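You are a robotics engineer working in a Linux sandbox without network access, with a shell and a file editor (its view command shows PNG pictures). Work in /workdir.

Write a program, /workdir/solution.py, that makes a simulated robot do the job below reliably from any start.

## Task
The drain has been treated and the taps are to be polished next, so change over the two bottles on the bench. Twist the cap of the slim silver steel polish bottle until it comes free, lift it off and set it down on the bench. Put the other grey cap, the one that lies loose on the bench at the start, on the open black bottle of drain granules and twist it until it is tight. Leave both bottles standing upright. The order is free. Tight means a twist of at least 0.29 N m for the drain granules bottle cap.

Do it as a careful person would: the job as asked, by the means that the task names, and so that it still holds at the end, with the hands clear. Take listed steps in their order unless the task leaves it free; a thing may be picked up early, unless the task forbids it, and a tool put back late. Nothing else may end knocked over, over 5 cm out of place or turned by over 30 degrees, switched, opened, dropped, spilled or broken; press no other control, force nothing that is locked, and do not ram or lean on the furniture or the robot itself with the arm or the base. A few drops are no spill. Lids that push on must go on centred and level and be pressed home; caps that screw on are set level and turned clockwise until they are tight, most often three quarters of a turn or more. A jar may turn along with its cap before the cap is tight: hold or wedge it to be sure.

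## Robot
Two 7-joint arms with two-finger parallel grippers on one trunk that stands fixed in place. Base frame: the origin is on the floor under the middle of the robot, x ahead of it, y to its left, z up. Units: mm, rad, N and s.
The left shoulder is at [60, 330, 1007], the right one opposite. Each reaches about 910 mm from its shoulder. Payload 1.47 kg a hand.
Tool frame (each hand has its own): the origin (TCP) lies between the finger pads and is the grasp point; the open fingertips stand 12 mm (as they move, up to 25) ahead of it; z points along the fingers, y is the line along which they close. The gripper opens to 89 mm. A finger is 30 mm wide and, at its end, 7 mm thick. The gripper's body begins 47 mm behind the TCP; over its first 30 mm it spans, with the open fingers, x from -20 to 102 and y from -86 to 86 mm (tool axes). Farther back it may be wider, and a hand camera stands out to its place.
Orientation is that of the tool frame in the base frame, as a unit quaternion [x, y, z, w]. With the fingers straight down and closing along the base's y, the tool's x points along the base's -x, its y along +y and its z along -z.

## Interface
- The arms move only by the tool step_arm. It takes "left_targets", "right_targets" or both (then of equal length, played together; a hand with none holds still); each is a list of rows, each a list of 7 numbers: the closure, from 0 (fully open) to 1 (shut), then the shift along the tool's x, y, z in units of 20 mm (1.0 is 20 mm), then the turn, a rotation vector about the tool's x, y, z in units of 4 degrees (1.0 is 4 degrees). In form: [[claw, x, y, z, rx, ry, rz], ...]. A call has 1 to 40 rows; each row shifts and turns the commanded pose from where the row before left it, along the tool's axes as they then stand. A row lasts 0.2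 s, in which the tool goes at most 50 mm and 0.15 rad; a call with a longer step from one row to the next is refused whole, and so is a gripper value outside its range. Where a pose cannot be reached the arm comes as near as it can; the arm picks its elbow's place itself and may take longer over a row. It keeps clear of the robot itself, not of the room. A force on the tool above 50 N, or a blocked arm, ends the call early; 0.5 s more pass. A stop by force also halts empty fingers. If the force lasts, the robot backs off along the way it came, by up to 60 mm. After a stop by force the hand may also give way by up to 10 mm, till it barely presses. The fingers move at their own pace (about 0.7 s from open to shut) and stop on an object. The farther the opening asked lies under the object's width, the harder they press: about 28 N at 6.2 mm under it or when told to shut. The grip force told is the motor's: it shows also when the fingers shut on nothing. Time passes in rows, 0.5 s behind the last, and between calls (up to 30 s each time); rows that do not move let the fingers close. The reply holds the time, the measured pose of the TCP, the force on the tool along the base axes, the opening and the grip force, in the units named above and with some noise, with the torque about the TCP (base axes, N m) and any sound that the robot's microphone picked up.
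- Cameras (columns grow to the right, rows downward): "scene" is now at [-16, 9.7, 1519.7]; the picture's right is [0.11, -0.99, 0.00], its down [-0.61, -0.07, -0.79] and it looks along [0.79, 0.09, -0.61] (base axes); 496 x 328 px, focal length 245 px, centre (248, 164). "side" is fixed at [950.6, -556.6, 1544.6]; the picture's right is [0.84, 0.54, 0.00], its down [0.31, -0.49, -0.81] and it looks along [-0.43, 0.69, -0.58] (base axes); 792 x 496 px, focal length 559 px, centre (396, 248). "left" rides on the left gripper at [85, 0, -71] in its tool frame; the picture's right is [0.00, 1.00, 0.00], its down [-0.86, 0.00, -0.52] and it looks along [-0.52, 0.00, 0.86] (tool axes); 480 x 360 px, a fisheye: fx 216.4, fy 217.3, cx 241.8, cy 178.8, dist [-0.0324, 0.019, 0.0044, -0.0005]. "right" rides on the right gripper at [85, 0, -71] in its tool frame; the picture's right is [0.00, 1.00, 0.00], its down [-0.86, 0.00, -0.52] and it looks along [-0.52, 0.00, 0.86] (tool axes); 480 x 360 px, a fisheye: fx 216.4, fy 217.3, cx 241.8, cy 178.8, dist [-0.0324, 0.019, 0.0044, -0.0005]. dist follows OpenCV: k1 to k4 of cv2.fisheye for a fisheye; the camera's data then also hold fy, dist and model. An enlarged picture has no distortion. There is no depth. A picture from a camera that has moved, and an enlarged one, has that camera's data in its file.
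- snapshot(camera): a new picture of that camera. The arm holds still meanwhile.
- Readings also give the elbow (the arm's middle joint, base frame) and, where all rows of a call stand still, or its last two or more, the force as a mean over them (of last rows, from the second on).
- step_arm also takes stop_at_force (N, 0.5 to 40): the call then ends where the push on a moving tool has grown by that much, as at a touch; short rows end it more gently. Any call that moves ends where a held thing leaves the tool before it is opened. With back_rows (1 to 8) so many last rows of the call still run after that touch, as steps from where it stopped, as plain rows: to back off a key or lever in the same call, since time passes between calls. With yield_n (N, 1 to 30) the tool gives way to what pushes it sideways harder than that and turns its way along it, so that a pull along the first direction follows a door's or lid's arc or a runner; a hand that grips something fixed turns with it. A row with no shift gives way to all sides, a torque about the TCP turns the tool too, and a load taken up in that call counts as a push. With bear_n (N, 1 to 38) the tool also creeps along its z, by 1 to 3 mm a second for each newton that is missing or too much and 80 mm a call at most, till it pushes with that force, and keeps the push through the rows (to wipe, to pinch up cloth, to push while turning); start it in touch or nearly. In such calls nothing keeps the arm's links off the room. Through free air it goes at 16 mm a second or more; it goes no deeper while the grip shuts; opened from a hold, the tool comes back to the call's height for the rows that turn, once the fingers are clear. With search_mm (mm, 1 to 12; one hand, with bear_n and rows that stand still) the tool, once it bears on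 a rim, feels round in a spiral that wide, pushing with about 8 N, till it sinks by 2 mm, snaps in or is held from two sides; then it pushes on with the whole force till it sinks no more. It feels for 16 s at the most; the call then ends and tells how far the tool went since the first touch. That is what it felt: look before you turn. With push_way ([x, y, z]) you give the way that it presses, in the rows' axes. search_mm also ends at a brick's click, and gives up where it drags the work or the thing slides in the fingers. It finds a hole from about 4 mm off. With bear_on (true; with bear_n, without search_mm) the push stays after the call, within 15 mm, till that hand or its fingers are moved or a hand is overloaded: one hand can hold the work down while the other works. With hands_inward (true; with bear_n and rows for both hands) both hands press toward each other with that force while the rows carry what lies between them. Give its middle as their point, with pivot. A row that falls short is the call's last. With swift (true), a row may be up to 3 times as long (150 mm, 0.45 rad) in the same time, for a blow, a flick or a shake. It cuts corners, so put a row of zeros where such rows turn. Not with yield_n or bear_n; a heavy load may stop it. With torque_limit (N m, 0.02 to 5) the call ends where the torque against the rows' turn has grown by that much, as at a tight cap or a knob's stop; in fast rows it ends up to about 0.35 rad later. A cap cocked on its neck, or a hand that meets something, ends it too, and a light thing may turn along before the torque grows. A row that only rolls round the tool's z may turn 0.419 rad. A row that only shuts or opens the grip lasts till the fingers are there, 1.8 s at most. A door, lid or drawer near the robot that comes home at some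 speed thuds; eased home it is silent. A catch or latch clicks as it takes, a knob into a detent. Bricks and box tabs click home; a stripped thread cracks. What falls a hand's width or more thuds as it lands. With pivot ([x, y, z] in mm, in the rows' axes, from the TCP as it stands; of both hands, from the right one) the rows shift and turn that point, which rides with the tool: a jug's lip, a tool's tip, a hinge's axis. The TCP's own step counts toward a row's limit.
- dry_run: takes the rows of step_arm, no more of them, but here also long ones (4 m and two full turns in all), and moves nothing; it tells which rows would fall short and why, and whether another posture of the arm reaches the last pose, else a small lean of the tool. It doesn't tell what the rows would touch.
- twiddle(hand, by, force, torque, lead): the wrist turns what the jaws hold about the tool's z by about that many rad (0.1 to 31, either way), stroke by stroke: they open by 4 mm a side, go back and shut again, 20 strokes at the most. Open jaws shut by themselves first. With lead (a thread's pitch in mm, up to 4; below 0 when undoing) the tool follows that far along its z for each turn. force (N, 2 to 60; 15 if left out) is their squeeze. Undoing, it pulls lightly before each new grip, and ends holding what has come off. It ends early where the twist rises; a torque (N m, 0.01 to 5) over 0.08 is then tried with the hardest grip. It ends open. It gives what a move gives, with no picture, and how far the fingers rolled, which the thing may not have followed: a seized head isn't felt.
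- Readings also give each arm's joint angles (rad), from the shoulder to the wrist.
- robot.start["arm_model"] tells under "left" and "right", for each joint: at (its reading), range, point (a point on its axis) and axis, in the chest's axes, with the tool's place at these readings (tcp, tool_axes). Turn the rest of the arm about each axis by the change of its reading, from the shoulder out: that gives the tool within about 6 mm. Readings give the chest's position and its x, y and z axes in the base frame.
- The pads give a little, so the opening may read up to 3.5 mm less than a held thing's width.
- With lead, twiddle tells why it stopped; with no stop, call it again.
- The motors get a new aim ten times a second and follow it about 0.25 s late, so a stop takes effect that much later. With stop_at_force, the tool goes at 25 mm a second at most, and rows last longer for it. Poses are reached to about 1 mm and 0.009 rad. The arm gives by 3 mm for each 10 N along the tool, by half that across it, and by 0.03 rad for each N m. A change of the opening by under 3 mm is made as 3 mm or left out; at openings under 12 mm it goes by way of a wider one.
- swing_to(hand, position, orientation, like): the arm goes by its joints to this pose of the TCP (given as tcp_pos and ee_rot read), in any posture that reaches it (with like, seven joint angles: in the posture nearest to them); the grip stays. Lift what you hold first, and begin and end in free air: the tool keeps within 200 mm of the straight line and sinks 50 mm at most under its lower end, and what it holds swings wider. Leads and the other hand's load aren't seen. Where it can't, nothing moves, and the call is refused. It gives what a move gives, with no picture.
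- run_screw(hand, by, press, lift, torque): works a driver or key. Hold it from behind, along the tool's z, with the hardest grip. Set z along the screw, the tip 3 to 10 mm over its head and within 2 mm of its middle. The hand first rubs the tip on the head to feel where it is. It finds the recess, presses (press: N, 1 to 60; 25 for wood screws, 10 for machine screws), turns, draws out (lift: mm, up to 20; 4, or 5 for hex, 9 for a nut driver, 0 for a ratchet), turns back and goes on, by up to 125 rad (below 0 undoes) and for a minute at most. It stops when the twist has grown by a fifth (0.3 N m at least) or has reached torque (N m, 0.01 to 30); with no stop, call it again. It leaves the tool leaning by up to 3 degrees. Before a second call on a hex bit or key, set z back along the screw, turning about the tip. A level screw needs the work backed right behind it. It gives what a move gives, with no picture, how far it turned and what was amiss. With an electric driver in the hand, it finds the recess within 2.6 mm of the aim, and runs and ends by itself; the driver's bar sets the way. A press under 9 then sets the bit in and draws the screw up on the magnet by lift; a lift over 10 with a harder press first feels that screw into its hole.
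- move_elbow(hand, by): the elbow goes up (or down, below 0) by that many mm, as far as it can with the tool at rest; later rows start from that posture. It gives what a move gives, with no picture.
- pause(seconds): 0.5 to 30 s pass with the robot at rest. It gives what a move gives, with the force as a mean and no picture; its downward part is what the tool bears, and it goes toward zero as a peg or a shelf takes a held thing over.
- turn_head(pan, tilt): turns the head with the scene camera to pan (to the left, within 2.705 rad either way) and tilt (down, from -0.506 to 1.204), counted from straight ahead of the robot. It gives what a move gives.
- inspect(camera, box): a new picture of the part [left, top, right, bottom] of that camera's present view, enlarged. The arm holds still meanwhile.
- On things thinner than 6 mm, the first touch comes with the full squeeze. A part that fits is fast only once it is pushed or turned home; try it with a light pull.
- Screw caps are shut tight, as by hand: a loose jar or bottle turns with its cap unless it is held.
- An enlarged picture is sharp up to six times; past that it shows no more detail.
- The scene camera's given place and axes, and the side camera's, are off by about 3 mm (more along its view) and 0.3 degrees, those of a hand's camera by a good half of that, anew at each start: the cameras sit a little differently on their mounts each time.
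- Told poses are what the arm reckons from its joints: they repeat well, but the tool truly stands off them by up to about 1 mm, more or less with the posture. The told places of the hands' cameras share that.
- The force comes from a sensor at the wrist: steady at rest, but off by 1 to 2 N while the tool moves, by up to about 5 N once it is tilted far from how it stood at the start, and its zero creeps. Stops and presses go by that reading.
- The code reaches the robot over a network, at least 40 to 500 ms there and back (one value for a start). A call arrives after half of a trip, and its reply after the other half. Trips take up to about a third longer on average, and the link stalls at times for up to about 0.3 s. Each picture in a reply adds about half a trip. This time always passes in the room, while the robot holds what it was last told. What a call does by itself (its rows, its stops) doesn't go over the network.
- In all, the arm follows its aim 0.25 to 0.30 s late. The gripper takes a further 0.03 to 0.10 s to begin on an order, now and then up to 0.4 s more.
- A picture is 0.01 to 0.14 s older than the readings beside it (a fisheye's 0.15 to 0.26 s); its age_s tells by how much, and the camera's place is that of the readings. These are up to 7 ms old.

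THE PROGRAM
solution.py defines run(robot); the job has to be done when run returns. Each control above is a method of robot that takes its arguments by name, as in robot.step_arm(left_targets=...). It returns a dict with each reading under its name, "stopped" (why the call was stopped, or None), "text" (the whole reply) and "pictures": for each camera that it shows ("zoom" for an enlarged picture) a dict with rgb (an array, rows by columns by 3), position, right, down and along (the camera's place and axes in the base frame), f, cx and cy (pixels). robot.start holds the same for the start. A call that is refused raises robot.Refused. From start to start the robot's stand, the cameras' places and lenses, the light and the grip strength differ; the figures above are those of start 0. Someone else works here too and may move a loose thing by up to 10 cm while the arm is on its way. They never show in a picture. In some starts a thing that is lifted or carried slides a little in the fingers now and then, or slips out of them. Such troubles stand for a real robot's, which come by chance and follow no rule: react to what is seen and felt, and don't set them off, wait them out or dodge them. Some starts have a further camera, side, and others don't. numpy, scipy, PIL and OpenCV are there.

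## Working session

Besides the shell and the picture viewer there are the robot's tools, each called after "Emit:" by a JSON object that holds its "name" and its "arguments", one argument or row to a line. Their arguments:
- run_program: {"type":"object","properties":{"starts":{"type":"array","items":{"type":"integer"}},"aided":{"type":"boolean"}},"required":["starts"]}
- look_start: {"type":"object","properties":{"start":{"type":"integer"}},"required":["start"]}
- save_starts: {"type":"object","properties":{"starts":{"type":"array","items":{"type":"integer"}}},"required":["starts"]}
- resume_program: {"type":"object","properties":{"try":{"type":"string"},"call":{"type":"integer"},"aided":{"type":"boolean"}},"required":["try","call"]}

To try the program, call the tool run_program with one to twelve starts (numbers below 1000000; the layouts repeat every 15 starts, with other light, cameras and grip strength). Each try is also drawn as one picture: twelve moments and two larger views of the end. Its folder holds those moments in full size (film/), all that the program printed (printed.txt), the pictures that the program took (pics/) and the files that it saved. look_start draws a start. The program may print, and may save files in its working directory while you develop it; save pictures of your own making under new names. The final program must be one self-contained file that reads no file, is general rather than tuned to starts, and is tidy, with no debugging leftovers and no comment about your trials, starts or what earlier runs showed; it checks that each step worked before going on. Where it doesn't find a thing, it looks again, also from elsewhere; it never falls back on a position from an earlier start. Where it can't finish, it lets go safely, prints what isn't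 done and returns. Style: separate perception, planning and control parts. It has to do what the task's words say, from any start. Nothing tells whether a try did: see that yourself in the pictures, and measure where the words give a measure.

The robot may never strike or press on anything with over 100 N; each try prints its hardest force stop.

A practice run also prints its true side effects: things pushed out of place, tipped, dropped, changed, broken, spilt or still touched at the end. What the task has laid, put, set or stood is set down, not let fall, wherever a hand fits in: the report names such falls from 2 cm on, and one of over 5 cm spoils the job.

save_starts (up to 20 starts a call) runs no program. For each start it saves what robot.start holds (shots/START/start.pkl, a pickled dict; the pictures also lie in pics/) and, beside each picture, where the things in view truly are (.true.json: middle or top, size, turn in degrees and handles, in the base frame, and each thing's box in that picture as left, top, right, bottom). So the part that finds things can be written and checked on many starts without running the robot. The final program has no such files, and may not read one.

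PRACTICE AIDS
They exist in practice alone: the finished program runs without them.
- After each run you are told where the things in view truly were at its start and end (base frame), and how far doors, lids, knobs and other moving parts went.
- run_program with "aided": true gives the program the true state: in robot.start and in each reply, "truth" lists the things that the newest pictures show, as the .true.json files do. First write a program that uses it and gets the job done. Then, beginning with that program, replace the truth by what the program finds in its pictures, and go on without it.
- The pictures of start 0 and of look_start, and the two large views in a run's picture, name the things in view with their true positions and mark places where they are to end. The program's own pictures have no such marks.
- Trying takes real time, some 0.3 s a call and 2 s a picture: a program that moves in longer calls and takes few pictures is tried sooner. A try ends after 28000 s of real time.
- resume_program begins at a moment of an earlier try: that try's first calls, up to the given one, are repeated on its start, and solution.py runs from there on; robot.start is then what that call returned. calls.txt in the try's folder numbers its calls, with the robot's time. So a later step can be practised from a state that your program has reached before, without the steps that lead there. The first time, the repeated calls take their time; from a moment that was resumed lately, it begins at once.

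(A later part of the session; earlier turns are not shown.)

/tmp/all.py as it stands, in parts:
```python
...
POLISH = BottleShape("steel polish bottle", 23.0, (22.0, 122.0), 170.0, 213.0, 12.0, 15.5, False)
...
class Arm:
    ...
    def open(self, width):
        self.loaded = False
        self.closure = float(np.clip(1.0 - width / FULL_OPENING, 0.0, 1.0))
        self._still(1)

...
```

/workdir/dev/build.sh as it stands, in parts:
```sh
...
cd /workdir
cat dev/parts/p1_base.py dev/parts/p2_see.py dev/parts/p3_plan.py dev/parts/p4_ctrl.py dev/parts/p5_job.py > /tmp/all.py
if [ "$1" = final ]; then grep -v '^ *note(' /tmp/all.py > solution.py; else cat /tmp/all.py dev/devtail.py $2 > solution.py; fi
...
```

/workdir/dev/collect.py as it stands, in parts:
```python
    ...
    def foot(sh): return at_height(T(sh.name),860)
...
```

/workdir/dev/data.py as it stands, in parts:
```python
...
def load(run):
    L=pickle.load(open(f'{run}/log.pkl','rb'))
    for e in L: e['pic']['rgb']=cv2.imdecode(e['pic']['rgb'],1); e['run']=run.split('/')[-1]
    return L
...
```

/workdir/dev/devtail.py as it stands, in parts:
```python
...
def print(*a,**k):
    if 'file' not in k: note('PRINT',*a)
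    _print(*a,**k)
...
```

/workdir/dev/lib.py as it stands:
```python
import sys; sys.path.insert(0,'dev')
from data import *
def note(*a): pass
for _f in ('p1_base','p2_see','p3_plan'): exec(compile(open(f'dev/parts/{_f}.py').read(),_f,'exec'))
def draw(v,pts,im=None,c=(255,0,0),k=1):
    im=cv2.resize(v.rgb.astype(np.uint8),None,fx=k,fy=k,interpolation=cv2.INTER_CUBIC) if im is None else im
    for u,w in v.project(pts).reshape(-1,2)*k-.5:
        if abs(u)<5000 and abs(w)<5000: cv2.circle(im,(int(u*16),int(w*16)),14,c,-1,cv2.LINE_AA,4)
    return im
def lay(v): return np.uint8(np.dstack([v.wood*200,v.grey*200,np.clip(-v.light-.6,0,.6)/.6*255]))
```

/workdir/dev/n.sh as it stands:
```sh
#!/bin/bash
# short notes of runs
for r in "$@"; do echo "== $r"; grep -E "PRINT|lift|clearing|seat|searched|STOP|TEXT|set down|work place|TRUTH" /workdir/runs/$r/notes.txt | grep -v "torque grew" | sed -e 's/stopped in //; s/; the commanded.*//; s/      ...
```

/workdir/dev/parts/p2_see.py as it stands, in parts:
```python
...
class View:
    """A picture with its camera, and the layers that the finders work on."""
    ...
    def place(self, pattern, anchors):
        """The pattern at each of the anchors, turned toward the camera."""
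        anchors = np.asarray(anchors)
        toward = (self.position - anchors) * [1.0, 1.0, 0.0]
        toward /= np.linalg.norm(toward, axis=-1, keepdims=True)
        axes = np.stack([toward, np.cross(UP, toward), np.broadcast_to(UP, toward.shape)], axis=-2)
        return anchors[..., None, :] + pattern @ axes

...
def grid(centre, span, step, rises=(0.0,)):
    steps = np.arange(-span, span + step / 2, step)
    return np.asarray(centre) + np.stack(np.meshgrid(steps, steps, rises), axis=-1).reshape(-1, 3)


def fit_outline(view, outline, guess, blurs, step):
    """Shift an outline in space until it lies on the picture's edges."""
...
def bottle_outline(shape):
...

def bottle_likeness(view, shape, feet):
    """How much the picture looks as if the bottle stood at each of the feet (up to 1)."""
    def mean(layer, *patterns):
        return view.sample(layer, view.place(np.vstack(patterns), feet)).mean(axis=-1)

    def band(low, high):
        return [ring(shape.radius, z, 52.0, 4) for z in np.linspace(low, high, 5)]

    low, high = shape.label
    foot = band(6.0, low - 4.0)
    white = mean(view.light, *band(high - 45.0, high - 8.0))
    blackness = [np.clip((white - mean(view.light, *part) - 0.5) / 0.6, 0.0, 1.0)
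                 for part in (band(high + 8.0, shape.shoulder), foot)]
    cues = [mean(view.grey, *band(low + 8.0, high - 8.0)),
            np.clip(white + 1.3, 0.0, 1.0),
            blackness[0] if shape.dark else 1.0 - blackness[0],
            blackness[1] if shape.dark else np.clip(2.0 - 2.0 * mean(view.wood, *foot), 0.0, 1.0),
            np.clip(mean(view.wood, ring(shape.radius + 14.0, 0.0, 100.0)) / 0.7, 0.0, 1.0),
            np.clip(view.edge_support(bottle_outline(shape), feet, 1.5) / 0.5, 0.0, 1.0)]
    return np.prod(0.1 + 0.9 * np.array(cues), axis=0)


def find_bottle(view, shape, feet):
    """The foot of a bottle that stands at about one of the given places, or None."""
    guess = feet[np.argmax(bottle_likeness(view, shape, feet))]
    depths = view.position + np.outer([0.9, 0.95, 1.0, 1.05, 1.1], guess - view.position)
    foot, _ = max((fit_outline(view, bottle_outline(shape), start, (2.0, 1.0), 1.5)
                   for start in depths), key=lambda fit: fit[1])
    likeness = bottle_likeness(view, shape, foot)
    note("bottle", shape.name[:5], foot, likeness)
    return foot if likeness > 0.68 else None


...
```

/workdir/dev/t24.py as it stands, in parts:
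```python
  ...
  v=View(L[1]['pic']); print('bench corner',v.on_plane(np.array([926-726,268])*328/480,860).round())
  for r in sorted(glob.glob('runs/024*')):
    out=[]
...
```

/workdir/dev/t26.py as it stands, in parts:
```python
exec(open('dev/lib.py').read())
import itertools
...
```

Emit:
{"name": "run_program", "arguments": {
  "starts": [11,12,13,14,15,16,17,18,19,20],
  "aided": true
}}

```text
start 11: the program ran to its end; ended at 398 s after 235 calls; force stops 0; side effects: none; picture: runs/027_start11/film.png
truly, at the start (base frame, mm): steel polish bottle middle [740.0, 200.0, 966.0], turned -90.0 degrees; drain granules bottle middle [740.0, -20.0, 984.0], turned -90.0 degrees; steel polish bottle cap middle [740.0, 200.0, 1067.0], turned -90.0 degrees
truly, at the end (base frame, mm): steel polish bottle middle [742.0, 202.0, 966.0], turned -89.0 degrees; drain granules bottle middle [742.0, -19.0, 984.0], turned -88.0 degrees; toothbrush head middle [938.0, -480.0, 1049.0], turned -90.0 degrees; electric toothbrush power button middle [924.0, -480.0, 965.0], slid to -0.0 (shut 0.0, open 3.0); drain granules bottle cap middle [742.0, -19.0, 1103.0], turned 48.0 degrees; electric toothbrush middle [940.0, -480.0, 935.0], turned -90.0 degrees; bench jug middle [925.0, -200.0, 932.0], turned 0.0 degrees
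truly, parts that move: electric toothbrush power button slides from 0 (shut) to 3 (open) mm: -0 at the start, -0 to -0 on the way, -0 at the end; bench third top drawer slides from 0 (shut) to 400 (open) mm: 0 at the start, 0 to 0 on the way, 0 at the end; straightener arm turns from 0 (shut) to 9 (open) degrees: 9 at the start, 9 to 9 on the way, 9 at the end; roller heater switch slides from 0 (shut) to 18 (open) mm: 0 at the start, 0 to 0 on the way, 0 at the end; brush washer switch slides from 0 (shut) to 18 (open) mm: 0 at the start, 0 to 0 on the way, 0 at the end; brush washer pad turns from 0 (shut) to 360 (open) degrees: 0 at the start, 0 to 0 on the way, 0 at the end; bench second top drawer slides from 0 (shut) to 400 (open) mm: 0 at the start, 0 to 0 on the way, 0 at the end; ultraviolet steriliser box start button slides from 0 (shut) to 3 (open) mm: -0 at the start, -0 to -0 on the way, -0 at the end
Setback: the steel polish bottle is not seen standing on the bench.
Setback: the bottle cannot be reached.
Done: capping the drain granules bottle.
Done: uncapping the steel polish bottle.
Done: setting its cap down on the bench.
Done: leaving both bottles upright in their places.

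start 12: the program ran to its end; ended at 392 s after 197 calls; force stops 0; side effects: none; picture: runs/027_start12/film.png
truly, at the start (base frame, mm): steel polish bottle middle [740.0, 200.0, 966.0], turned -90.0 degrees; drain granules bottle middle [740.0, -20.0, 984.0], turned -90.0 degrees; steel polish bottle cap middle [740.0, 200.0, 1067.0], turned -90.0 degrees
truly, at the end (base frame, mm): steel polish bottle middle [740.0, 201.0, 966.0], turned -90.0 degrees; drain granules bottle middle [740.0, -20.0, 984.0], turned -90.0 degrees; toothbrush head middle [938.0, -480.0, 1049.0], turned -90.0 degrees; electric toothbrush power button middle [924.0, -480.0, 965.0], slid to -0.0 (shut 0.0, open 3.0); drain granules bottle cap middle [740.0, -20.0, 1103.0], turned 42.0 degrees; electric toothbrush middle [940.0, -480.0, 935.0], turned -90.0 degrees; bench jug middle [925.0, -200.0, 932.0], turned 0.0 degrees
truly, parts that move: electric toothbrush power button slides from 0 (shut) to 3 (open) mm: -0 at the start, -0 to -0 on the way, -0 at the end; bench third top drawer slides from 0 (shut) to 400 (open) mm: 0 at the start, 0 to 0 on the way, 0 at the end; straightener arm turns from 0 (shut) to 9 (open) degrees: 9 at the start, 9 to 9 on the way, 9 at the end; brush washer switch slides from 0 (shut) to 18 (open) mm: 0 at the start, 0 to 0 on the way, 0 at the end; roller heater switch slides from 0 (shut) to 18 (open) mm: 0 at the start, 0 to 0 on the way, 0 at the end; brush washer pad turns from 0 (shut) to 360 (open) degrees: 0 at the start, 0 to 0 on the way, 0 at the end; bench second top drawer slides from 0 (shut) to 400 (open) mm: 0 at the start, 0 to 0 on the way, 0 at the end; ultraviolet steriliser box start button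 slides from 0 (shut) to 3 (open) mm: -0 at the start, -0 to -0 on the way, -0 at the end
Done: capping the drain granules bottle.
Done: uncapping the steel polish bottle.
Done: setting its cap down on the bench.
Done: leaving both bottles upright in their places.

start 13: the program ran to its end; ended at 345 s after 198 calls; force stops 0; side effects: none; picture: runs/027_start13/film.png
truly, at the start (base frame, mm): steel polish bottle middle [740.0, 200.0, 966.0], turned -90.0 degrees; drain granules bottle middle [740.0, -20.0, 984.0], turned -90.0 degrees
truly, at the end (base frame, mm): steel polish bottle middle [739.0, 200.0, 966.0], turned -84.0 degrees; drain granules bottle middle [741.0, -19.0, 984.0], turned -89.0 degrees; toothbrush head middle [938.0, -480.0, 1049.0], turned -90.0 degrees; electric toothbrush power button middle [924.0, -480.0, 965.0], slid to -0.0 (shut 0.0, open 3.0); drain granules bottle cap middle [741.0, -19.0, 1102.0], turned 42.0 degrees; electric toothbrush middle [940.0, -480.0, 935.0], turned -90.0 degrees; bench jug middle [925.0, -200.0, 932.0], turned 0.0 degrees
truly, parts that move: electric toothbrush power button slides from 0 (shut) to 3 (open) mm: -0 at the start, -0 to -0 on the way, -0 at the end; bench third top drawer slides from 0 (shut) to 400 (open) mm: 0 at the start, 0 to 0 on the way, 0 at the end; straightener arm turns from 0 (shut) to 9 (open) degrees: 9 at the start, 9 to 9 on the way, 9 at the end; roller heater switch slides from 0 (shut) to 18 (open) mm: 0 at the start, 0 to 0 on the way, 0 at the end; brush washer switch slides from 0 (shut) to 18 (open) mm: 0 at the start, 0 to 0 on the way, 0 at the end; wax warmer dial turns from 0 (shut) to 180 (open) degrees: 0 at the start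, 0 to 0 on the way, 0 at the end; brush washer pad turns from 0 (shut) to 360 (open) degrees: 0 at the start, 0 to 0 on the way, 0 at the end; bench second top drawer slides from 0 (shut) to 400 (open) mm: 0 at the start, 0 to 0 on the way, 0 at the end
Done: capping the drain granules bottle.
Done: uncapping the steel polish bottle.
Done: setting its cap down on the bench.
Done: leaving both bottles upright in their places.

start 14: the program ran to its end; ended at 340 s after 193 calls; force stops 0; side effects: none; picture: runs/027_start14/film.png
truly, at the start (base frame, mm): steel polish bottle middle [740.0, 200.0, 966.0], turned -90.0 degrees; drain granules bottle middle [740.0, -20.0, 984.0], turned -90.0 degrees
truly, at the end (base frame, mm): steel polish bottle middle [738.0, 202.0, 966.0], turned -89.0 degrees; drain granules bottle middle [740.0, -20.0, 984.0], turned -90.0 degrees; toothbrush head middle [938.0, -480.0, 1049.0], turned -90.0 degrees; electric toothbrush power button middle [924.0, -480.0, 965.0], slid to -0.0 (shut 0.0, open 3.0); drain granules bottle cap middle [740.0, -20.0, 1103.0], turned 46.0 degrees; electric toothbrush middle [940.0, -480.0, 935.0], turned -90.0 degrees; bench jug middle [925.0, -200.0, 932.0], turned 0.0 degrees
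truly, parts that move: electric toothbrush power button slides from 0 (shut) to 3 (open) mm: -0 at the start, -0 to -0 on the way, -0 at the end; bench third top drawer slides from 0 (shut) to 400 (open) mm: 0 at the start, 0 to 0 on the way, 0 at the end; straightener arm turns from 0 (shut) to 9 (open) degrees: 9 at the start, 9 to 9 on the way, 9 at the end; roller heater switch slides from 0 (shut) to 18 (open) mm: 0 at the start, 0 to 0 on the way, 0 at the end; brush washer switch slides from 0 (shut) to 18 (open) mm: 0 at the start, 0 to 0 on the way, 0 at the end; brush washer pad turns from 0 (shut) to 360 (open) degrees: 0 at the start, 0 to 0 on the way, 0 at the end; bench second top drawer slides from 0 (shut) to 400 (open) mm: 0 at the start, 0 to 0 on the way, 0 at the end; ultraviolet steriliser box start button slides from 0 (shut) to 3 (open) mm: -0 at the start, -0 to -0 on the way, -0 at the end
Done: capping the drain granules bottle.
Done: uncapping the steel polish bottle.
Done: setting its cap down on the bench.
Done: leaving both bottles upright in their places.

start 15: the program ran to its end; ended at 327 s after 192 calls; force stops 0; side effects: none; picture: runs/027_start15/film.png
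truly, at the start (base frame, mm): steel polish bottle middle [790.0, 200.0, 966.0], turned -90.0 degrees; drain granules bottle middle [790.0, -20.0, 984.0], turned -90.0 degrees
truly, at the end (base frame, mm): steel polish bottle middle [783.0, 203.0, 966.0], turned -89.0 degrees; drain granules bottle middle [789.0, -23.0, 984.0], turned -90.0 degrees; toothbrush head middle [988.0, -480.0, 1049.0], turned -90.0 degrees; drain granules bottle cap middle [789.0, -23.0, 1103.0], turned 45.0 degrees; electric toothbrush power button middle [974.0, -480.0, 965.0], slid to -0.0 (shut 0.0, open 3.0); electric toothbrush middle [990.0, -480.0, 935.0], turned -90.0 degrees
truly, parts that move: electric toothbrush power button slides from 0 (shut) to 3 (open) mm: -0 at the start, -0 to -0 on the way, -0 at the end; bench third top drawer slides from 0 (shut) to 400 (open) mm: 0 at the start, 0 to 0 on the way, 0 at the end; straightener arm turns from 0 (shut) to 9 (open) degrees: 9 at the start, 9 to 9 on the way, 9 at the end; brush washer switch slides from 0 (shut) to 18 (open) mm: 0 at the start, 0 to 0 on the way, 0 at the end; roller heater switch slides from 0 (shut) to 18 (open) mm: 0 at the start, 0 to 0 on the way, 0 at the end; brush washer pad turns from 0 (shut) to 360 (open) degrees: 0 at the start, 0 to 0 on the way, 0 at the end; bench second top drawer slides from 0 (shut) to 400 (open) mm: 0 at the start, 0 to 0 on the way, 0 at the end; ultraviolet steriliser box start button slides from 0 (shut) to 3 (open) mm: -0 at the start, -0 to -0 on the way, -0 at the end
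Done: capping the drain granules bottle.
Done: uncapping the steel polish bottle.
Done: setting its cap down on the bench.
Done: leaving both bottles upright in their places.

start 16: the program ran to its end; ended at 314 s after 190 calls; force stops 0; side effects: none; picture: runs/027_start16/film.png
truly, at the start (base frame, mm): steel polish bottle middle [690.0, 200.0, 966.0], turned -90.0 degrees; drain granules bottle middle [690.0, -20.0, 984.0], turned -90.0 degrees; steel polish bottle cap middle [690.0, 200.0, 1067.0], turned -90.0 degrees
truly, at the end (base frame, mm): steel polish bottle middle [692.0, 201.0, 967.0], turned -88.0 degrees; drain granules bottle middle [689.0, -20.0, 984.0], turned -90.0 degrees; toothbrush head middle [888.0, -480.0, 1049.0], turned -90.0 degrees; electric toothbrush power button middle [874.0, -480.0, 965.0], slid to -0.0 (shut 0.0, open 3.0); electric toothbrush middle [890.0, -480.0, 935.0], turned -90.0 degrees; drain granules bottle cap middle [689.0, -20.0, 1103.0], turned 40.0 degrees; bench jug middle [875.0, -200.0, 932.0], turned 0.0 degrees; steel polish bottle cap middle [646.0, 125.0, 869.0], turned 172.0 degrees; rechargeable battery middle [819.0, -650.0, 867.0], turned -94.0 degrees; straightener arm middle [963.0, -303.0, 878.0], turned to 9.0 degrees (shut 0.0, open 9.0)
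truly, parts that move: straightener arm turns from 0 (shut) to 9 (open) degrees: 9 at the start, 9 to 9 on the way, 9 at the end; electric toothbrush power button slides from 0 (shut) to 3 (open) mm: -0 at the start, -0 to -0 on the way, -0 at the end; bench third top drawer slides from 0 (shut) to 400 (open) mm: 0 at the start, 0 to 0 on the way, 0 at the end; roller heater switch slides from 0 (shut) to 18 (open) mm: 0 at the start, 0 to 0 on the way, 0 at the end; brush washer switch slides from 0 (shut) to 18 (open) mm: 0 at the start, 0 to 0 on the way, 0 at the end; brush washer pad turns from 0 (shut) to 360 (open) degrees: 0 at the start, 0 to 0 on the way, 0 at the end; bench second top drawer slides from 0 (shut) to 400 (open) mm: 0 at the start, 0 to 0 on the way, 0 at the end; ultraviolet steriliser box start button slides from 0 (shut) to 3 (open) mm: -0 at the start, -0 to -0 on the way, -0 at the end
Done: capping the drain granules bottle.
Done: uncapping the steel polish bottle.
Done: setting its cap down on the bench.
Done: leaving both bottles upright in their places.

start 17: the program ran to its end; ended at 337 s after 193 calls; force stops 0; side effects: none; picture: runs/027_start17/film.png
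truly, at the start (base frame, mm): steel polish bottle middle [740.0, 200.0, 966.0], turned -90.0 degrees; drain granules bottle middle [740.0, -20.0, 984.0], turned -90.0 degrees
truly, at the end (base frame, mm): steel polish bottle middle [738.0, 201.0, 966.0], turned -89.0 degrees; drain granules bottle middle [740.0, -21.0, 984.0], turned -89.0 degrees; toothbrush head middle [938.0, -480.0, 1049.0], turned -90.0 degrees; electric toothbrush power button middle [924.0, -480.0, 965.0], slid to -0.0 (shut 0.0, open 3.0); drain granules bottle cap middle [740.0, -21.0, 1103.0], turned 49.0 degrees; electric toothbrush middle [940.0, -480.0, 935.0], turned -90.0 degrees; bench jug middle [925.0, -200.0, 932.0], turned 0.0 degrees
truly, parts that move: electric toothbrush power button slides from 0 (shut) to 3 (open) mm: -0 at the start, -0 to -0 on the way, -0 at the end; bench third top drawer slides from 0 (shut) to 400 (open) mm: 0 at the start, 0 to 0 on the way, 0 at the end; straightener arm turns from 0 (shut) to 9 (open) degrees: 9 at the start, 9 to 9 on the way, 9 at the end; roller heater switch slides from 0 (shut) to 18 (open) mm: 0 at the start, 0 to 0 on the way, 0 at the end; brush washer switch slides from 0 (shut) to 18 (open) mm: 0 at the start, 0 to 0 on the way, 0 at the end; wax warmer dial turns from 0 (shut) to 180 (open) degrees: 0 at the start, 0 to 0 on the way, 0 at the end; brush washer pad turns from 0 (shut) to 360 (open) degrees: 0 at the start, 0 to 0 on the way, 0 at the end; bench second top drawer slides from 0 (shut) to 400 (open) mm: 0 at the start, 0 to 0 on the way, 0 at the end
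Done: capping the drain granules bottle.
Done: uncapping the steel polish bottle.
Done: setting its cap down on the bench.
Done: leaving both bottles upright in their places.

start 18: the program ran to its end; ended at 348 s after 194 calls; force stops 0; side effects: none; picture: runs/027_start18/film.png
truly, at the start (base frame, mm): steel polish bottle middle [790.0, 200.0, 966.0], turned -90.0 degrees; drain granules bottle middle [790.0, -20.0, 984.0], turned -90.0 degrees
truly, at the end (base frame, mm): steel polish bottle middle [791.0, 201.0, 966.0], turned -87.0 degrees; drain granules bottle middle [792.0, -18.0, 984.0], turned -87.0 degrees; toothbrush head middle [988.0, -480.0, 1049.0], turned -90.0 degrees; drain granules bottle cap middle [792.0, -18.0, 1102.0], turned 38.0 degrees; electric toothbrush power button middle [974.0, -480.0, 965.0], slid to -0.0 (shut 0.0, open 3.0); electric toothbrush middle [990.0, -480.0, 935.0], turned -90.0 degrees
truly, parts that move: electric toothbrush power button slides from 0 (shut) to 3 (open) mm: -0 at the start, -0 to -0 on the way, -0 at the end; bench third top drawer slides from 0 (shut) to 400 (open) mm: 0 at the start, 0 to 0 on the way, 0 at the end; straightener arm turns from 0 (shut) to 9 (open) degrees: 9 at the start, 9 to 9 on the way, 9 at the end; brush washer switch slides from 0 (shut) to 18 (open) mm: 0 at the start, 0 to 0 on the way, 0 at the end; roller heater switch slides from 0 (shut) to 18 (open) mm: 0 at the start, 0 to 0 on the way, 0 at the end; brush washer pad turns from 0 (shut) to 360 (open) degrees: 0 at the start, 0 to 0 on the way, 0 at the end; bench second top drawer slides from 0 (shut) to 400 (open) mm: 0 at the start, 0 to 0 on the way, 0 at the end;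 ultraviolet steriliser box start button slides from 0 (shut) to 3 (open) mm: -0 at the start, -0 to -0 on the way, -0 at the end
Done: capping the drain granules bottle.
Done: uncapping the steel polish bottle.
Done: setting its cap down on the bench.
Done: leaving both bottles upright in their places.

start 19: the program ran to its end; ended at 1108 s after 818 calls; force stops 0; side effects: drain granules/cap tipped; drain granules/cap on the floor; picture: runs/027_start19/film.png
truly, at the start (base frame, mm): steel polish bottle middle [690.0, 200.0, 966.0], turned -90.0 degrees; drain granules bottle middle [690.0, -20.0, 984.0], turned -90.0 degrees
truly, at the end (base frame, mm): steel polish bottle middle [690.0, 200.0, 967.0], turned -89.0 degrees; drain granules bottle middle [685.0, -37.0, 984.0], turned -94.0 degrees; toothbrush head middle [888.0, -480.0, 1049.0], turned -90.0 degrees; electric toothbrush power button middle [874.0, -480.0, 965.0], slid to -0.0 (shut 0.0, open 3.0); electric toothbrush middle [890.0, -480.0, 935.0], turned -90.0 degrees; bench jug middle [876.0, -203.0, 932.0], turned 3.0 degrees; steel polish bottle cap middle [644.0, 128.0, 869.0], turned 173.0 degrees; rechargeable battery middle [819.0, -650.0, 867.0], turned -94.0 degrees; straightener arm middle [963.0, -304.0, 878.0], turned to 9.0 degrees (shut 0.0, open 9.0)
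truly, parts that move: straightener arm turns from 0 (shut) to 9 (open) degrees: 9 at the start, 9 to 9 on the way, 9 at the end; electric toothbrush power button slides from 0 (shut) to 3 (open) mm: -0 at the start, -0 to -0 on the way, -0 at the end; bench third top drawer slides from 0 (shut) to 400 (open) mm: 0 at the start, 0 to 0 on the way, 0 at the end; brush washer switch slides from 0 (shut) to 18 (open) mm: 0 at the start, 0 to 0 on the way, 0 at the end; roller heater switch slides from 0 (shut) to 18 (open) mm: 0 at the start, 0 to 0 on the way, 0 at the end; wax warmer dial turns from 0 (shut) to 180 (open) degrees: 0 at the start, 0 to 0 on the way, 0 at the end; hair straightener heat slider slides from 0 (shut) to 24 (open) mm: 0 at the start, 0 to 0 on the way, 0 at the end; brush washer pad turns from 0 (shut) to 360 (open) degrees: 0 at the start, 0 to 0 on the way, 0 at the end
Setback: what the right hand held has slipped out of it.
Setback: what the right hand held has slipped out of it.
Setback: the loose cap is not at hand.
Setback: the loose cap is not at hand.
Setback: the loose cap is not at hand.
Setback: the loose cap is not at hand.
Setback: the loose cap is not at hand.
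Setback: the loose cap is not at hand.
Not done: capping the drain granules bottle: the loose cap is not at hand.
Done: uncapping the steel polish bottle.
Done: setting its cap down on the bench.
Done: leaving both bottles upright in their places.

start 20: the program ran to its end; ended at 334 s after 196 calls; force stops 0; side effects: none; picture: runs/027_start20/film.png
truly, at the start (base frame, mm): steel polish bottle middle [740.0, 200.0, 966.0], turned -90.0 degrees; drain granules bottle middle [740.0, -20.0, 984.0], turned -90.0 degrees
truly, at the end (base frame, mm): steel polish bottle middle [740.0, 202.0, 966.0], turned -86.0 degrees; drain granules bottle middle [740.0, -21.0, 984.0], turned -90.0 degrees; toothbrush head middle [938.0, -480.0, 1049.0], turned -90.0 degrees; electric toothbrush power button middle [924.0, -480.0, 965.0], slid to -0.0 (shut 0.0, open 3.0); drain granules bottle cap middle [740.0, -21.0, 1103.0], turned 41.0 degrees; electric toothbrush middle [940.0, -480.0, 935.0], turned -90.0 degrees; bench jug middle [925.0, -200.0, 932.0], turned 0.0 degrees
truly, parts that move: electric toothbrush power button slides from 0 (shut) to 3 (open) mm: -0 at the start, -0 to -0 on the way, -0 at the end; bench third top drawer slides from 0 (shut) to 400 (open) mm: 0 at the start, 0 to 0 on the way, 0 at the end; straightener arm turns from 0 (shut) to 9 (open) degrees: 9 at the start, 9 to 9 on the way, 9 at the end; roller heater switch slides from 0 (shut) to 18 (open) mm: 0 at the start, 0 to 0 on the way, 0 at the end; brush washer switch slides from 0 (shut) to 18 (open) mm: 0 at the start, 0 to 0 on the way, 0 at the end; brush washer pad turns from 0 (shut) to 360 (open) degrees: 0 at the start, 0 to 0 on the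 way, 0 at the end; bench second top drawer slides from 0 (shut) to 400 (open) mm: 0 at the start, 0 to 0 on the way, 0 at the end; ultraviolet steriliser box start button slides from 0 (shut) to 3 (open) mm: -0 at the start, -0 to -0 on the way, -0 at the end
Done: capping the drain granules bottle.
Done: uncapping the steel polish bottle.
Done: setting its cap down on the bench.
Done: leaving both bottles upright in their places.
```

```bash
cd /workdir; dev/n.sh 027_start19 | head -50; echo; sed -n 1,40p runs/027_start11/notes.txt | cut -c1-140; grep -h "seat \|searched" runs/027_*/notes.txt | cut -c1-80
```

```text
== 027_start19
[1]  T drain cap [670, -170, 869] 0
[3]  T steel cap [690, 200, 1067] 0
[21] work place [685.2 -19.1 855.8] ((-2), (54))
[40]  T drain cap [670, -170, 893] 0
[40] lift [([671. , -89.4, 894.7,  90. ,  35. ]), ([ 671. ,  -89.4, 1148.7,   90. ,   35. ]), ([ 689.1,  -21.8, 1148.7,   54. ,   
[41]  T drain cap [661, -112, 869] 0
[41]    STOP step_arm row 16 (right hand): the held thing left the tool
[41] PRINT Setback: what the right hand held has slipped out of it.
[67]  T drain cap [661, -111, 893] 0
[67] set down [ 644.6 -170.9  869.9   15.2   35. ]
[68]  T drain cap [646, -171, 894] 0
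[69]  T drain cap [646, -171, 869] 0
[77] work place [684.3 -21.6 860.9] ((-2), (54))
[96]  T drain cap [645, -170, 893] 0
[96] lift [([ 753. , -135.7,  894.9,   74. ,   35. ]), ([ 753. , -135.7, 1148.9,   74. ,   35. ]), ([ 688. ,  -23.2, 1148.9,   54.
[97]    STOP step_arm row 22 (right hand): the held thing left the tool
[97]    TEXT heard: thud
[97] PRINT Setback: what the right hand held has slipped out of it.
[99]    TEXT heard: thud, thud, thud
[137] clearing None
[188] work place [683.7 -22.8 860.9] ((-2), (54))
[197] PRINT Setback: the loose cap is not at hand.
[236] clearing None
[287] work place [683.6 -23.8 860.9] ((-2), (54))
[296] PRINT Setback: the loose cap is not at hand.
[335] clearing None
[386] work place [682.3 -28.3 860.9] ((-2), (54))
[395] PRINT Setback: the loose cap is not at hand.
[434] clearing None
[467] clearing None
[518] work place [682.9 -28.9 860.9] ((-2), (54))
[527] PRINT Setback: the loose cap is not at hand.
[566] clearing None
[617] work place [682.7 -30.5 860.9] ((-2), (54))
[626] PRINT Setback: the loose cap is not at hand.
[665] clearing None
[716] work place [680.9 -32.8 860.9] ((-2), (54))
[725] PRINT Setback: the loose cap is not at hand.
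[742] work place [684.1 201.3 860.9] ((14), (70))
[779]  T steel cap [688, 198, 1087] 0
[780]  T steel cap [688, 198, 1115] 0
[781] set down [643.5 124.1 869.9  52.9  35. ]
[782]  T steel cap [645, 128, 896] 1
[783]  T steel cap [644, 128, 869] 1
[818] PRINT Not done: capping the drain granules bottle: the loose cap is not at hand.
[818] PRINT Done: uncapping the steel polish bottle.
[818] PRINT Done: setting its cap down on the bench.
[818] PRINT Done: leaving both bottles upright in their places.

[1]       TRUTH drain cap [720.0, -170.0, 869.0] 0
[7] bottle drain [737.6 -24.3 864.5] 0.95
[7] bottle steel [714.3 189.7 880.2] 0.68
[9] bottle steel [1029.3 -364.5  680. ] 0.54
[11] bottle steel [1491.9 -518.6  433.7] 0.51
[11] route right 1 200.00 25.00
[14] bottle steel [769.4 242.9 851.9] 0.55
[14] route right 1 200.00 25.00
[17] bottle steel [ 939.3 -307.4  792.6] 0.51
[17] route right 1 156.69 25.00
[20] bottle steel [743.1 202.  897.9] 0.55
[20] route right 1 163.63 25.00
[23] bottle steel [1027.1 -363.3  688. ] 0.56
[23] PRINT Setback: the steel polish bottle is not seen standing on the bench.
[30] bottle drain [737.  -24.5 865.1] 0.94
[30] bottle steel [723.7 191.9 873.1] 0.81
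[33] standing [ 718.4 -175.5  882.3] 0.72
[34] route right 1 107.63 25.00
[38] standing [ 718.1 -171.   879.8] 0.68
[39] route left 1 56.02 25.00
[42] bottle drain [742.2 -19.4 862.5] 1.00
[44] work place [742.2 -19.4 862.5] (np.float64(-2.0), np.float64(54.0))
[45] route right 5 14.00 13.00
[49] wears -2.61
[49] top False [ 740.8  -19.1 1106.8] [-1.3  0.3 -3.8] 0.86
[49] route right 1 14.00 13.00
[53] wears -2.88
[53] top False [ 740.8  -19.2 1108.1] [ 0.  -0.1 -2.5] 0.98
[53] axis (741-19.1j) camera error (-0.1+0.1j)
[54] route right 5 14.00 13.00
[58] standing [ 718.  -171.1  880. ] 0.68
[60] bench 861.04 862.55
[63]       TRUTH drain cap [720.0, -171.0, 894.0] 0
[63] lift [array([722.8, -86.7, 895. ,  74. ,  35. ]), array([ 722.8,  -86.7, 1149. ,   74. ,   35. ]), array([ 741. ,  -19.1, 1149. ,   54.
[63] route right 1 21.00 20.00
[64]       TRUTH drain cap [742.0, -17.0, 1126.0] 0
[67] top True [ 741.6  -18.  1135.4] [ 0.6  1.1 -0.6] 0.66
[69]       TRUTH drain cap [742.0, -19.0, 1106.0] 0
[69] seat [ -0.7  -1.2 -28. ] short by 1.38
[72] turned 56.00 twist 0.04 [-1.6  2.  -0.6]
[69] seat [ -0.7  -1.2 -28. ] short by 1.38
[46] seat [ -0.1   0.4 -23.1] short by -2.86
[46] seat [  0.    0.2 -25.8] short by -0.40
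[46] seat [  1.2  -1.9 -24.9] short by -1.04
[46] seat [ -0.7  -0.6 -21.9] short by -3.48
[46] seat [ -0.2  -1.6 -24.5] short by -2.68
[46] seat [  0.8  -0.1 -21.6] short by -3.91
[46] seat [ -1.1  -1.1 -29. ] short by 2.03
[46] seat [  0.1  -2.8 -23.5] short by -1.48
```

```bash
cd /workdir; cat > dev/t27.py <<'E'
exec(open('dev/lib.py').read())
np.set_printoptions(precision=2,suppress=True,linewidth=200)
import glob
src=open('dev/parts/p2_see.py').read(); i=src.index('def bottle_likeness'); j=src.index('def find_bottle')
exec(src[i:j].replace('def bottle_likeness','def cues_of').replace('return np.prod(0.1 + 0.9 * np.array(cues), axis=0)','return np.array(cues)'))
ims=[]
for r in sorted(glob.glob('runs/027*')+glob.glob('runs/024*')+glob.glob('runs/026*')):
    L=load(r); X=[e for e in L if any('drain' in n and n.endswith('bottle') for n in e['truth'])][0]['truth']; X=[t for n,t in X.items() if n.endswith('bottle')][0]['centre'][0]
    es=[e for e in L if e['tag'].startswith('survey') and (e['tag'].endswith('insp') or (r.endswith('11') and e['n']<24))]
    for e in (es if r.endswith('11') else es[:1])[:8]:
        v=View(e['pic']); foot,s=fit_outline(v,bottle_outline(POLISH),np.array([X,200,860.]),(2.,1.),1.5)
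        print(r[5:],e['n'],e['cam'],foot.round(),cues_of(v,POLISH,foot),round(float(bottle_likeness(v,POLISH,foot)),2))
        if r.endswith('11') and e['n'] in(7,9,14,20): ims+=[draw(v,v.place(bottle_outline(POLISH)[:,0],foot)),lay(v)]
__import__('data').grid(ims,4,330)
E
python dev/t27.py
```

```text
024_start0 7 scene [775. 196. 870.] [0.98 1.   1.   1.   1.   0.83] 0.83
024_start1 7 scene [684. 195. 865.] [0.98 1.   1.   1.   1.   0.93] 0.93
024_start3 7 scene [778. 197. 873.] [0.99 1.   1.   1.   1.   0.88] 0.89
024_start7 7 scene [684. 202. 867.] [0.97 1.   1.   1.   1.   0.79] 0.79
024_start9 7 scene [681. 199. 869.] [0.98 1.   1.   1.   1.   0.88] 0.88
026_start2 7 scene [734. 191. 869.] [1.  1.  1.  1.  1.  0.8] 0.82
026_start4 7 scene [683. 202. 868.] [0.99 1.   1.   1.   1.   0.91] 0.91
026_start6 7 scene [872. 211. 799.] [1.   1.   1.   1.   1.   0.62] 0.66
027_start11 6 scene [713. 189. 883.] [0.95 1.   1.   0.48 1.   0.65] 0.35
027_start11 7 scene [714. 190. 880.] [0.97 1.   1.   0.8  1.   0.83] 0.68
027_start11 9 right [744. 188. 861.] [0.77 1.   1.   0.58 0.89 1.  ] 0.44
027_start11 11 scene [714. 189. 883.] [0.96 1.   1.   0.46 1.   0.66] 0.34
027_start11 14 right [744. 204. 849.] [0.8  1.   1.   0.47 1.   0.86] 0.38
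027_start11 17 right [743. 215. 844.] [0.59 1.   1.   1.   0.76 0.7 ] 0.36
027_start11 20 right [739. 198. 866.] [0.75 1.   1.   0.25 1.   0.67] 0.17
027_start11 23 right [743. 183. 865.] [0.83 1.   1.   0.49 0.87 1.  ] 0.4
027_start12 7 scene [728. 196. 868.] [0.99 1.   1.   1.   1.   0.84] 0.85
027_start13 7 scene [727. 199. 872.] [0.99 1.   1.   1.   1.   0.83] 0.84
027_start14 7 scene [737. 197. 869.] [0.99 1.   1.   1.   1.   0.88] 0.89
027_start15 7 scene [773. 198. 873.] [0.99 1.   1.   1.   1.   0.89] 0.9
027_start16 7 scene [689. 194. 871.] [0.98 1.   1.   1.   1.   0.84] 0.84
027_start17 7 scene [735. 196. 865.] [0.98 1.   1.   1.   1.   0.84] 0.84
027_start18 7 scene [779. 194. 870.] [0.99 1.   1.   1.   1.   0.82] 0.83
027_start19 7 scene [697. 200. 861.] [0.99 1.   1.   1.   1.   0.91] 0.91
027_start20 7 scene [723. 191. 874.] [0.97 1.   1.   0.81 1.   0.87] 0.71
```

View /workdir/pics/m.png

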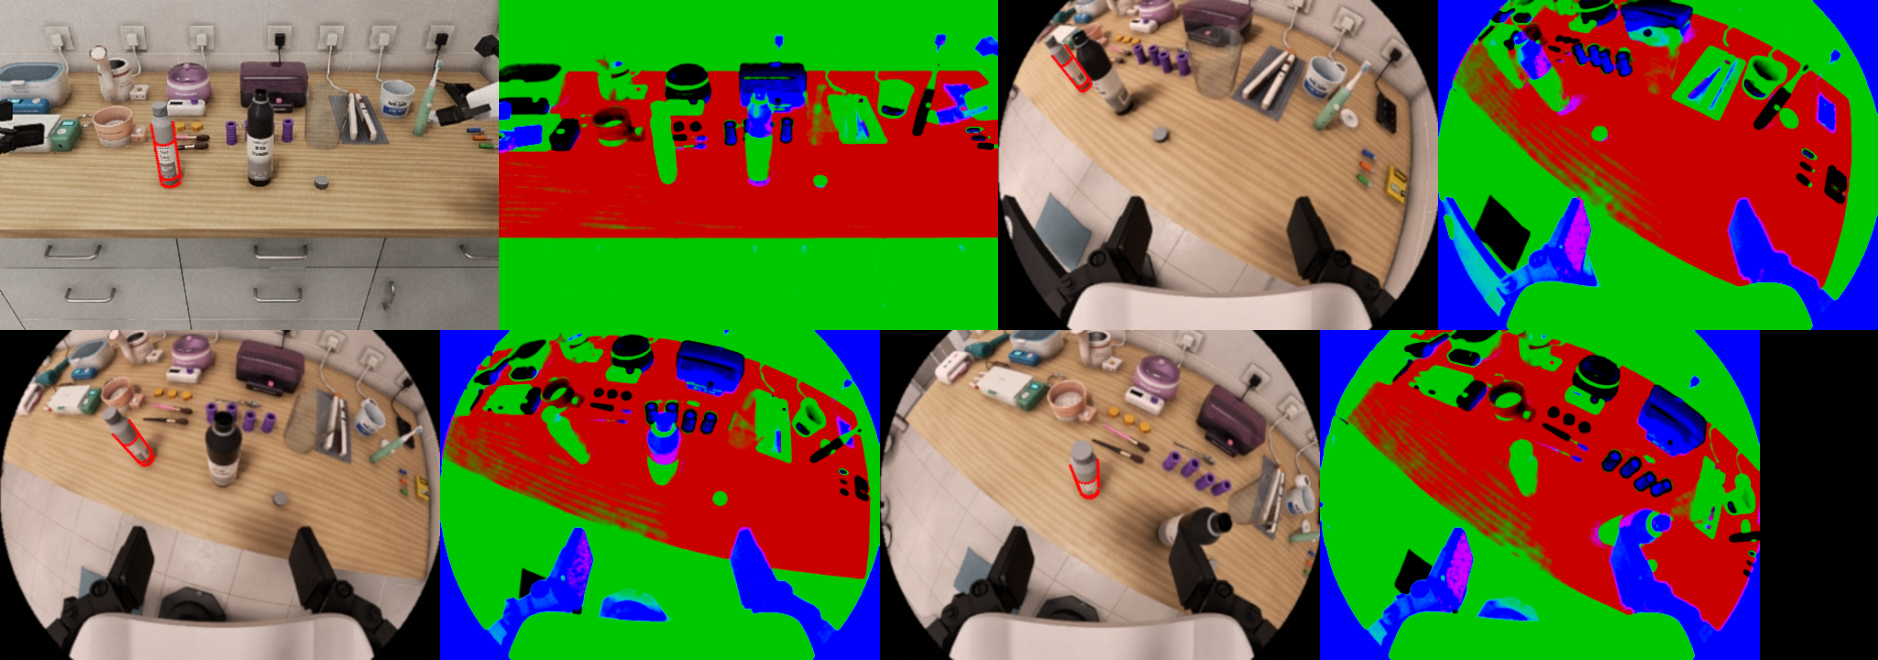

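```bash
cd /workdir; wc -l dev/parts/*.py; cat dev/build.sh; cat dev/ed.py; cat dev/parts/p1_base.py
```

```text
   85 dev/parts/p1_base.py
  321 dev/parts/p2_see.py
  343 dev/parts/p3_plan.py
  164 dev/parts/p4_ctrl.py
  539 dev/parts/p5_job.py
 1452 total
#!/bin/bash
cd /workdir
cat dev/parts/p1_base.py dev/parts/p2_see.py dev/parts/p3_plan.py dev/parts/p4_ctrl.py dev/parts/p5_job.py > /tmp/all.py
if [ "$1" = final ]; then grep -v '^ *note(' /tmp/all.py > solution.py; else cat /tmp/all.py dev/devtail.py $2 > solution.py; fi
python -c "compile(open('solution.py').read(),'s','exec')"; python -m pyflakes solution.py 2>/dev/null | head
def sub(f,a,b,n=1):
    p=f'dev/parts/{f}.py'; s=open(p).read(); assert s.count(a)==n,(f,a,s.count(a)); open(p,'w').write(s.replace(a,b))
def between(f,a,b,new):
    p=f'dev/parts/{f}.py'; s=open(p).read(); i=s.index(a); j=s.index(b,i) if b else len(s); open(p,'w').write(s[:i]+new+s[j:])
"""Cap the drain granules bottle and uncap the steel polish bottle.

The left hand holds a bottle by its body. The right hand grips the cap from the
side and turns it in strokes about the bottle's axis, so that the bottle can stay
on the bench. Lengths are in mm, angles in degrees, places in the base frame.
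"""
from dataclasses import dataclass, replace
from functools import cached_property
from itertools import chain

import cv2
import numpy as np
from scipy.ndimage import distance_transform_edt, map_coordinates
from scipy.optimize import minimize
from scipy.spatial.transform import Rotation

UP = np.array([0.0, 0.0, 1.0])


class Trouble(Exception):
    """A step did not work."""


class Slip(Trouble):
    """A held thing has left the fingers."""


# =============================================================================
# The things
# =============================================================================

@dataclass(frozen=True)
class BottleShape:
    name: str
    radius: float
    label: tuple         # lowest and highest point of the label
    shoulder: float      # height at which the body begins to taper
    top: float           # height of the bare neck's rim
    neck_radius: float
    cap_radius: float
    dark: bool


DRAIN = BottleShape("drain granules bottle", 30.0, (24.0, 143.0), 195.0, 248.0, 13.0, 17.0, True)
POLISH = BottleShape("steel polish bottle", 23.0, (22.0, 122.0), 170.0, 213.0, 12.0, 15.5, False)
COLLAR_RADIUS = 16.6     # the grey ring under the neck of the drain granules bottle
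COLLAR_DEPTH = 20.0      # below the rim
CAP_HEIGHT = 18.0
CAP_WALL = 2.6
CAP_BEVEL = 0.85
CAP_TIGHT = 3.0          # a tight cap's top stands this far above the rim
CAP_SEATED = 6.0         # and this far when it rests on the start of the thread
THREAD_LEAD = 3.0        # mm per turn


@dataclass
class Cap:
    """A cap on the bench."""
    centre: np.ndarray
    lie: str = "upright"     # "upright", "inverted" or "side"
    axis: float = 0.0        # on its side: the azimuth of its axis


def heading(azimuth):
    a = np.radians(azimuth)
    return np.stack([np.cos(a), np.sin(a), np.zeros_like(a)], axis=-1)


def azimuth_of(vector):
    return float(np.degrees(np.arctan2(vector[1], vector[0])))


def wrap(angle):
    return (angle + 180.0) % 360.0 - 180.0


def apart(a, b):
    """Horizontal distance."""
    return np.linalg.norm((np.asarray(a) - np.asarray(b))[..., :2], axis=-1)


def at_height(point, z):
    return np.array([point[0], point[1], z])
```

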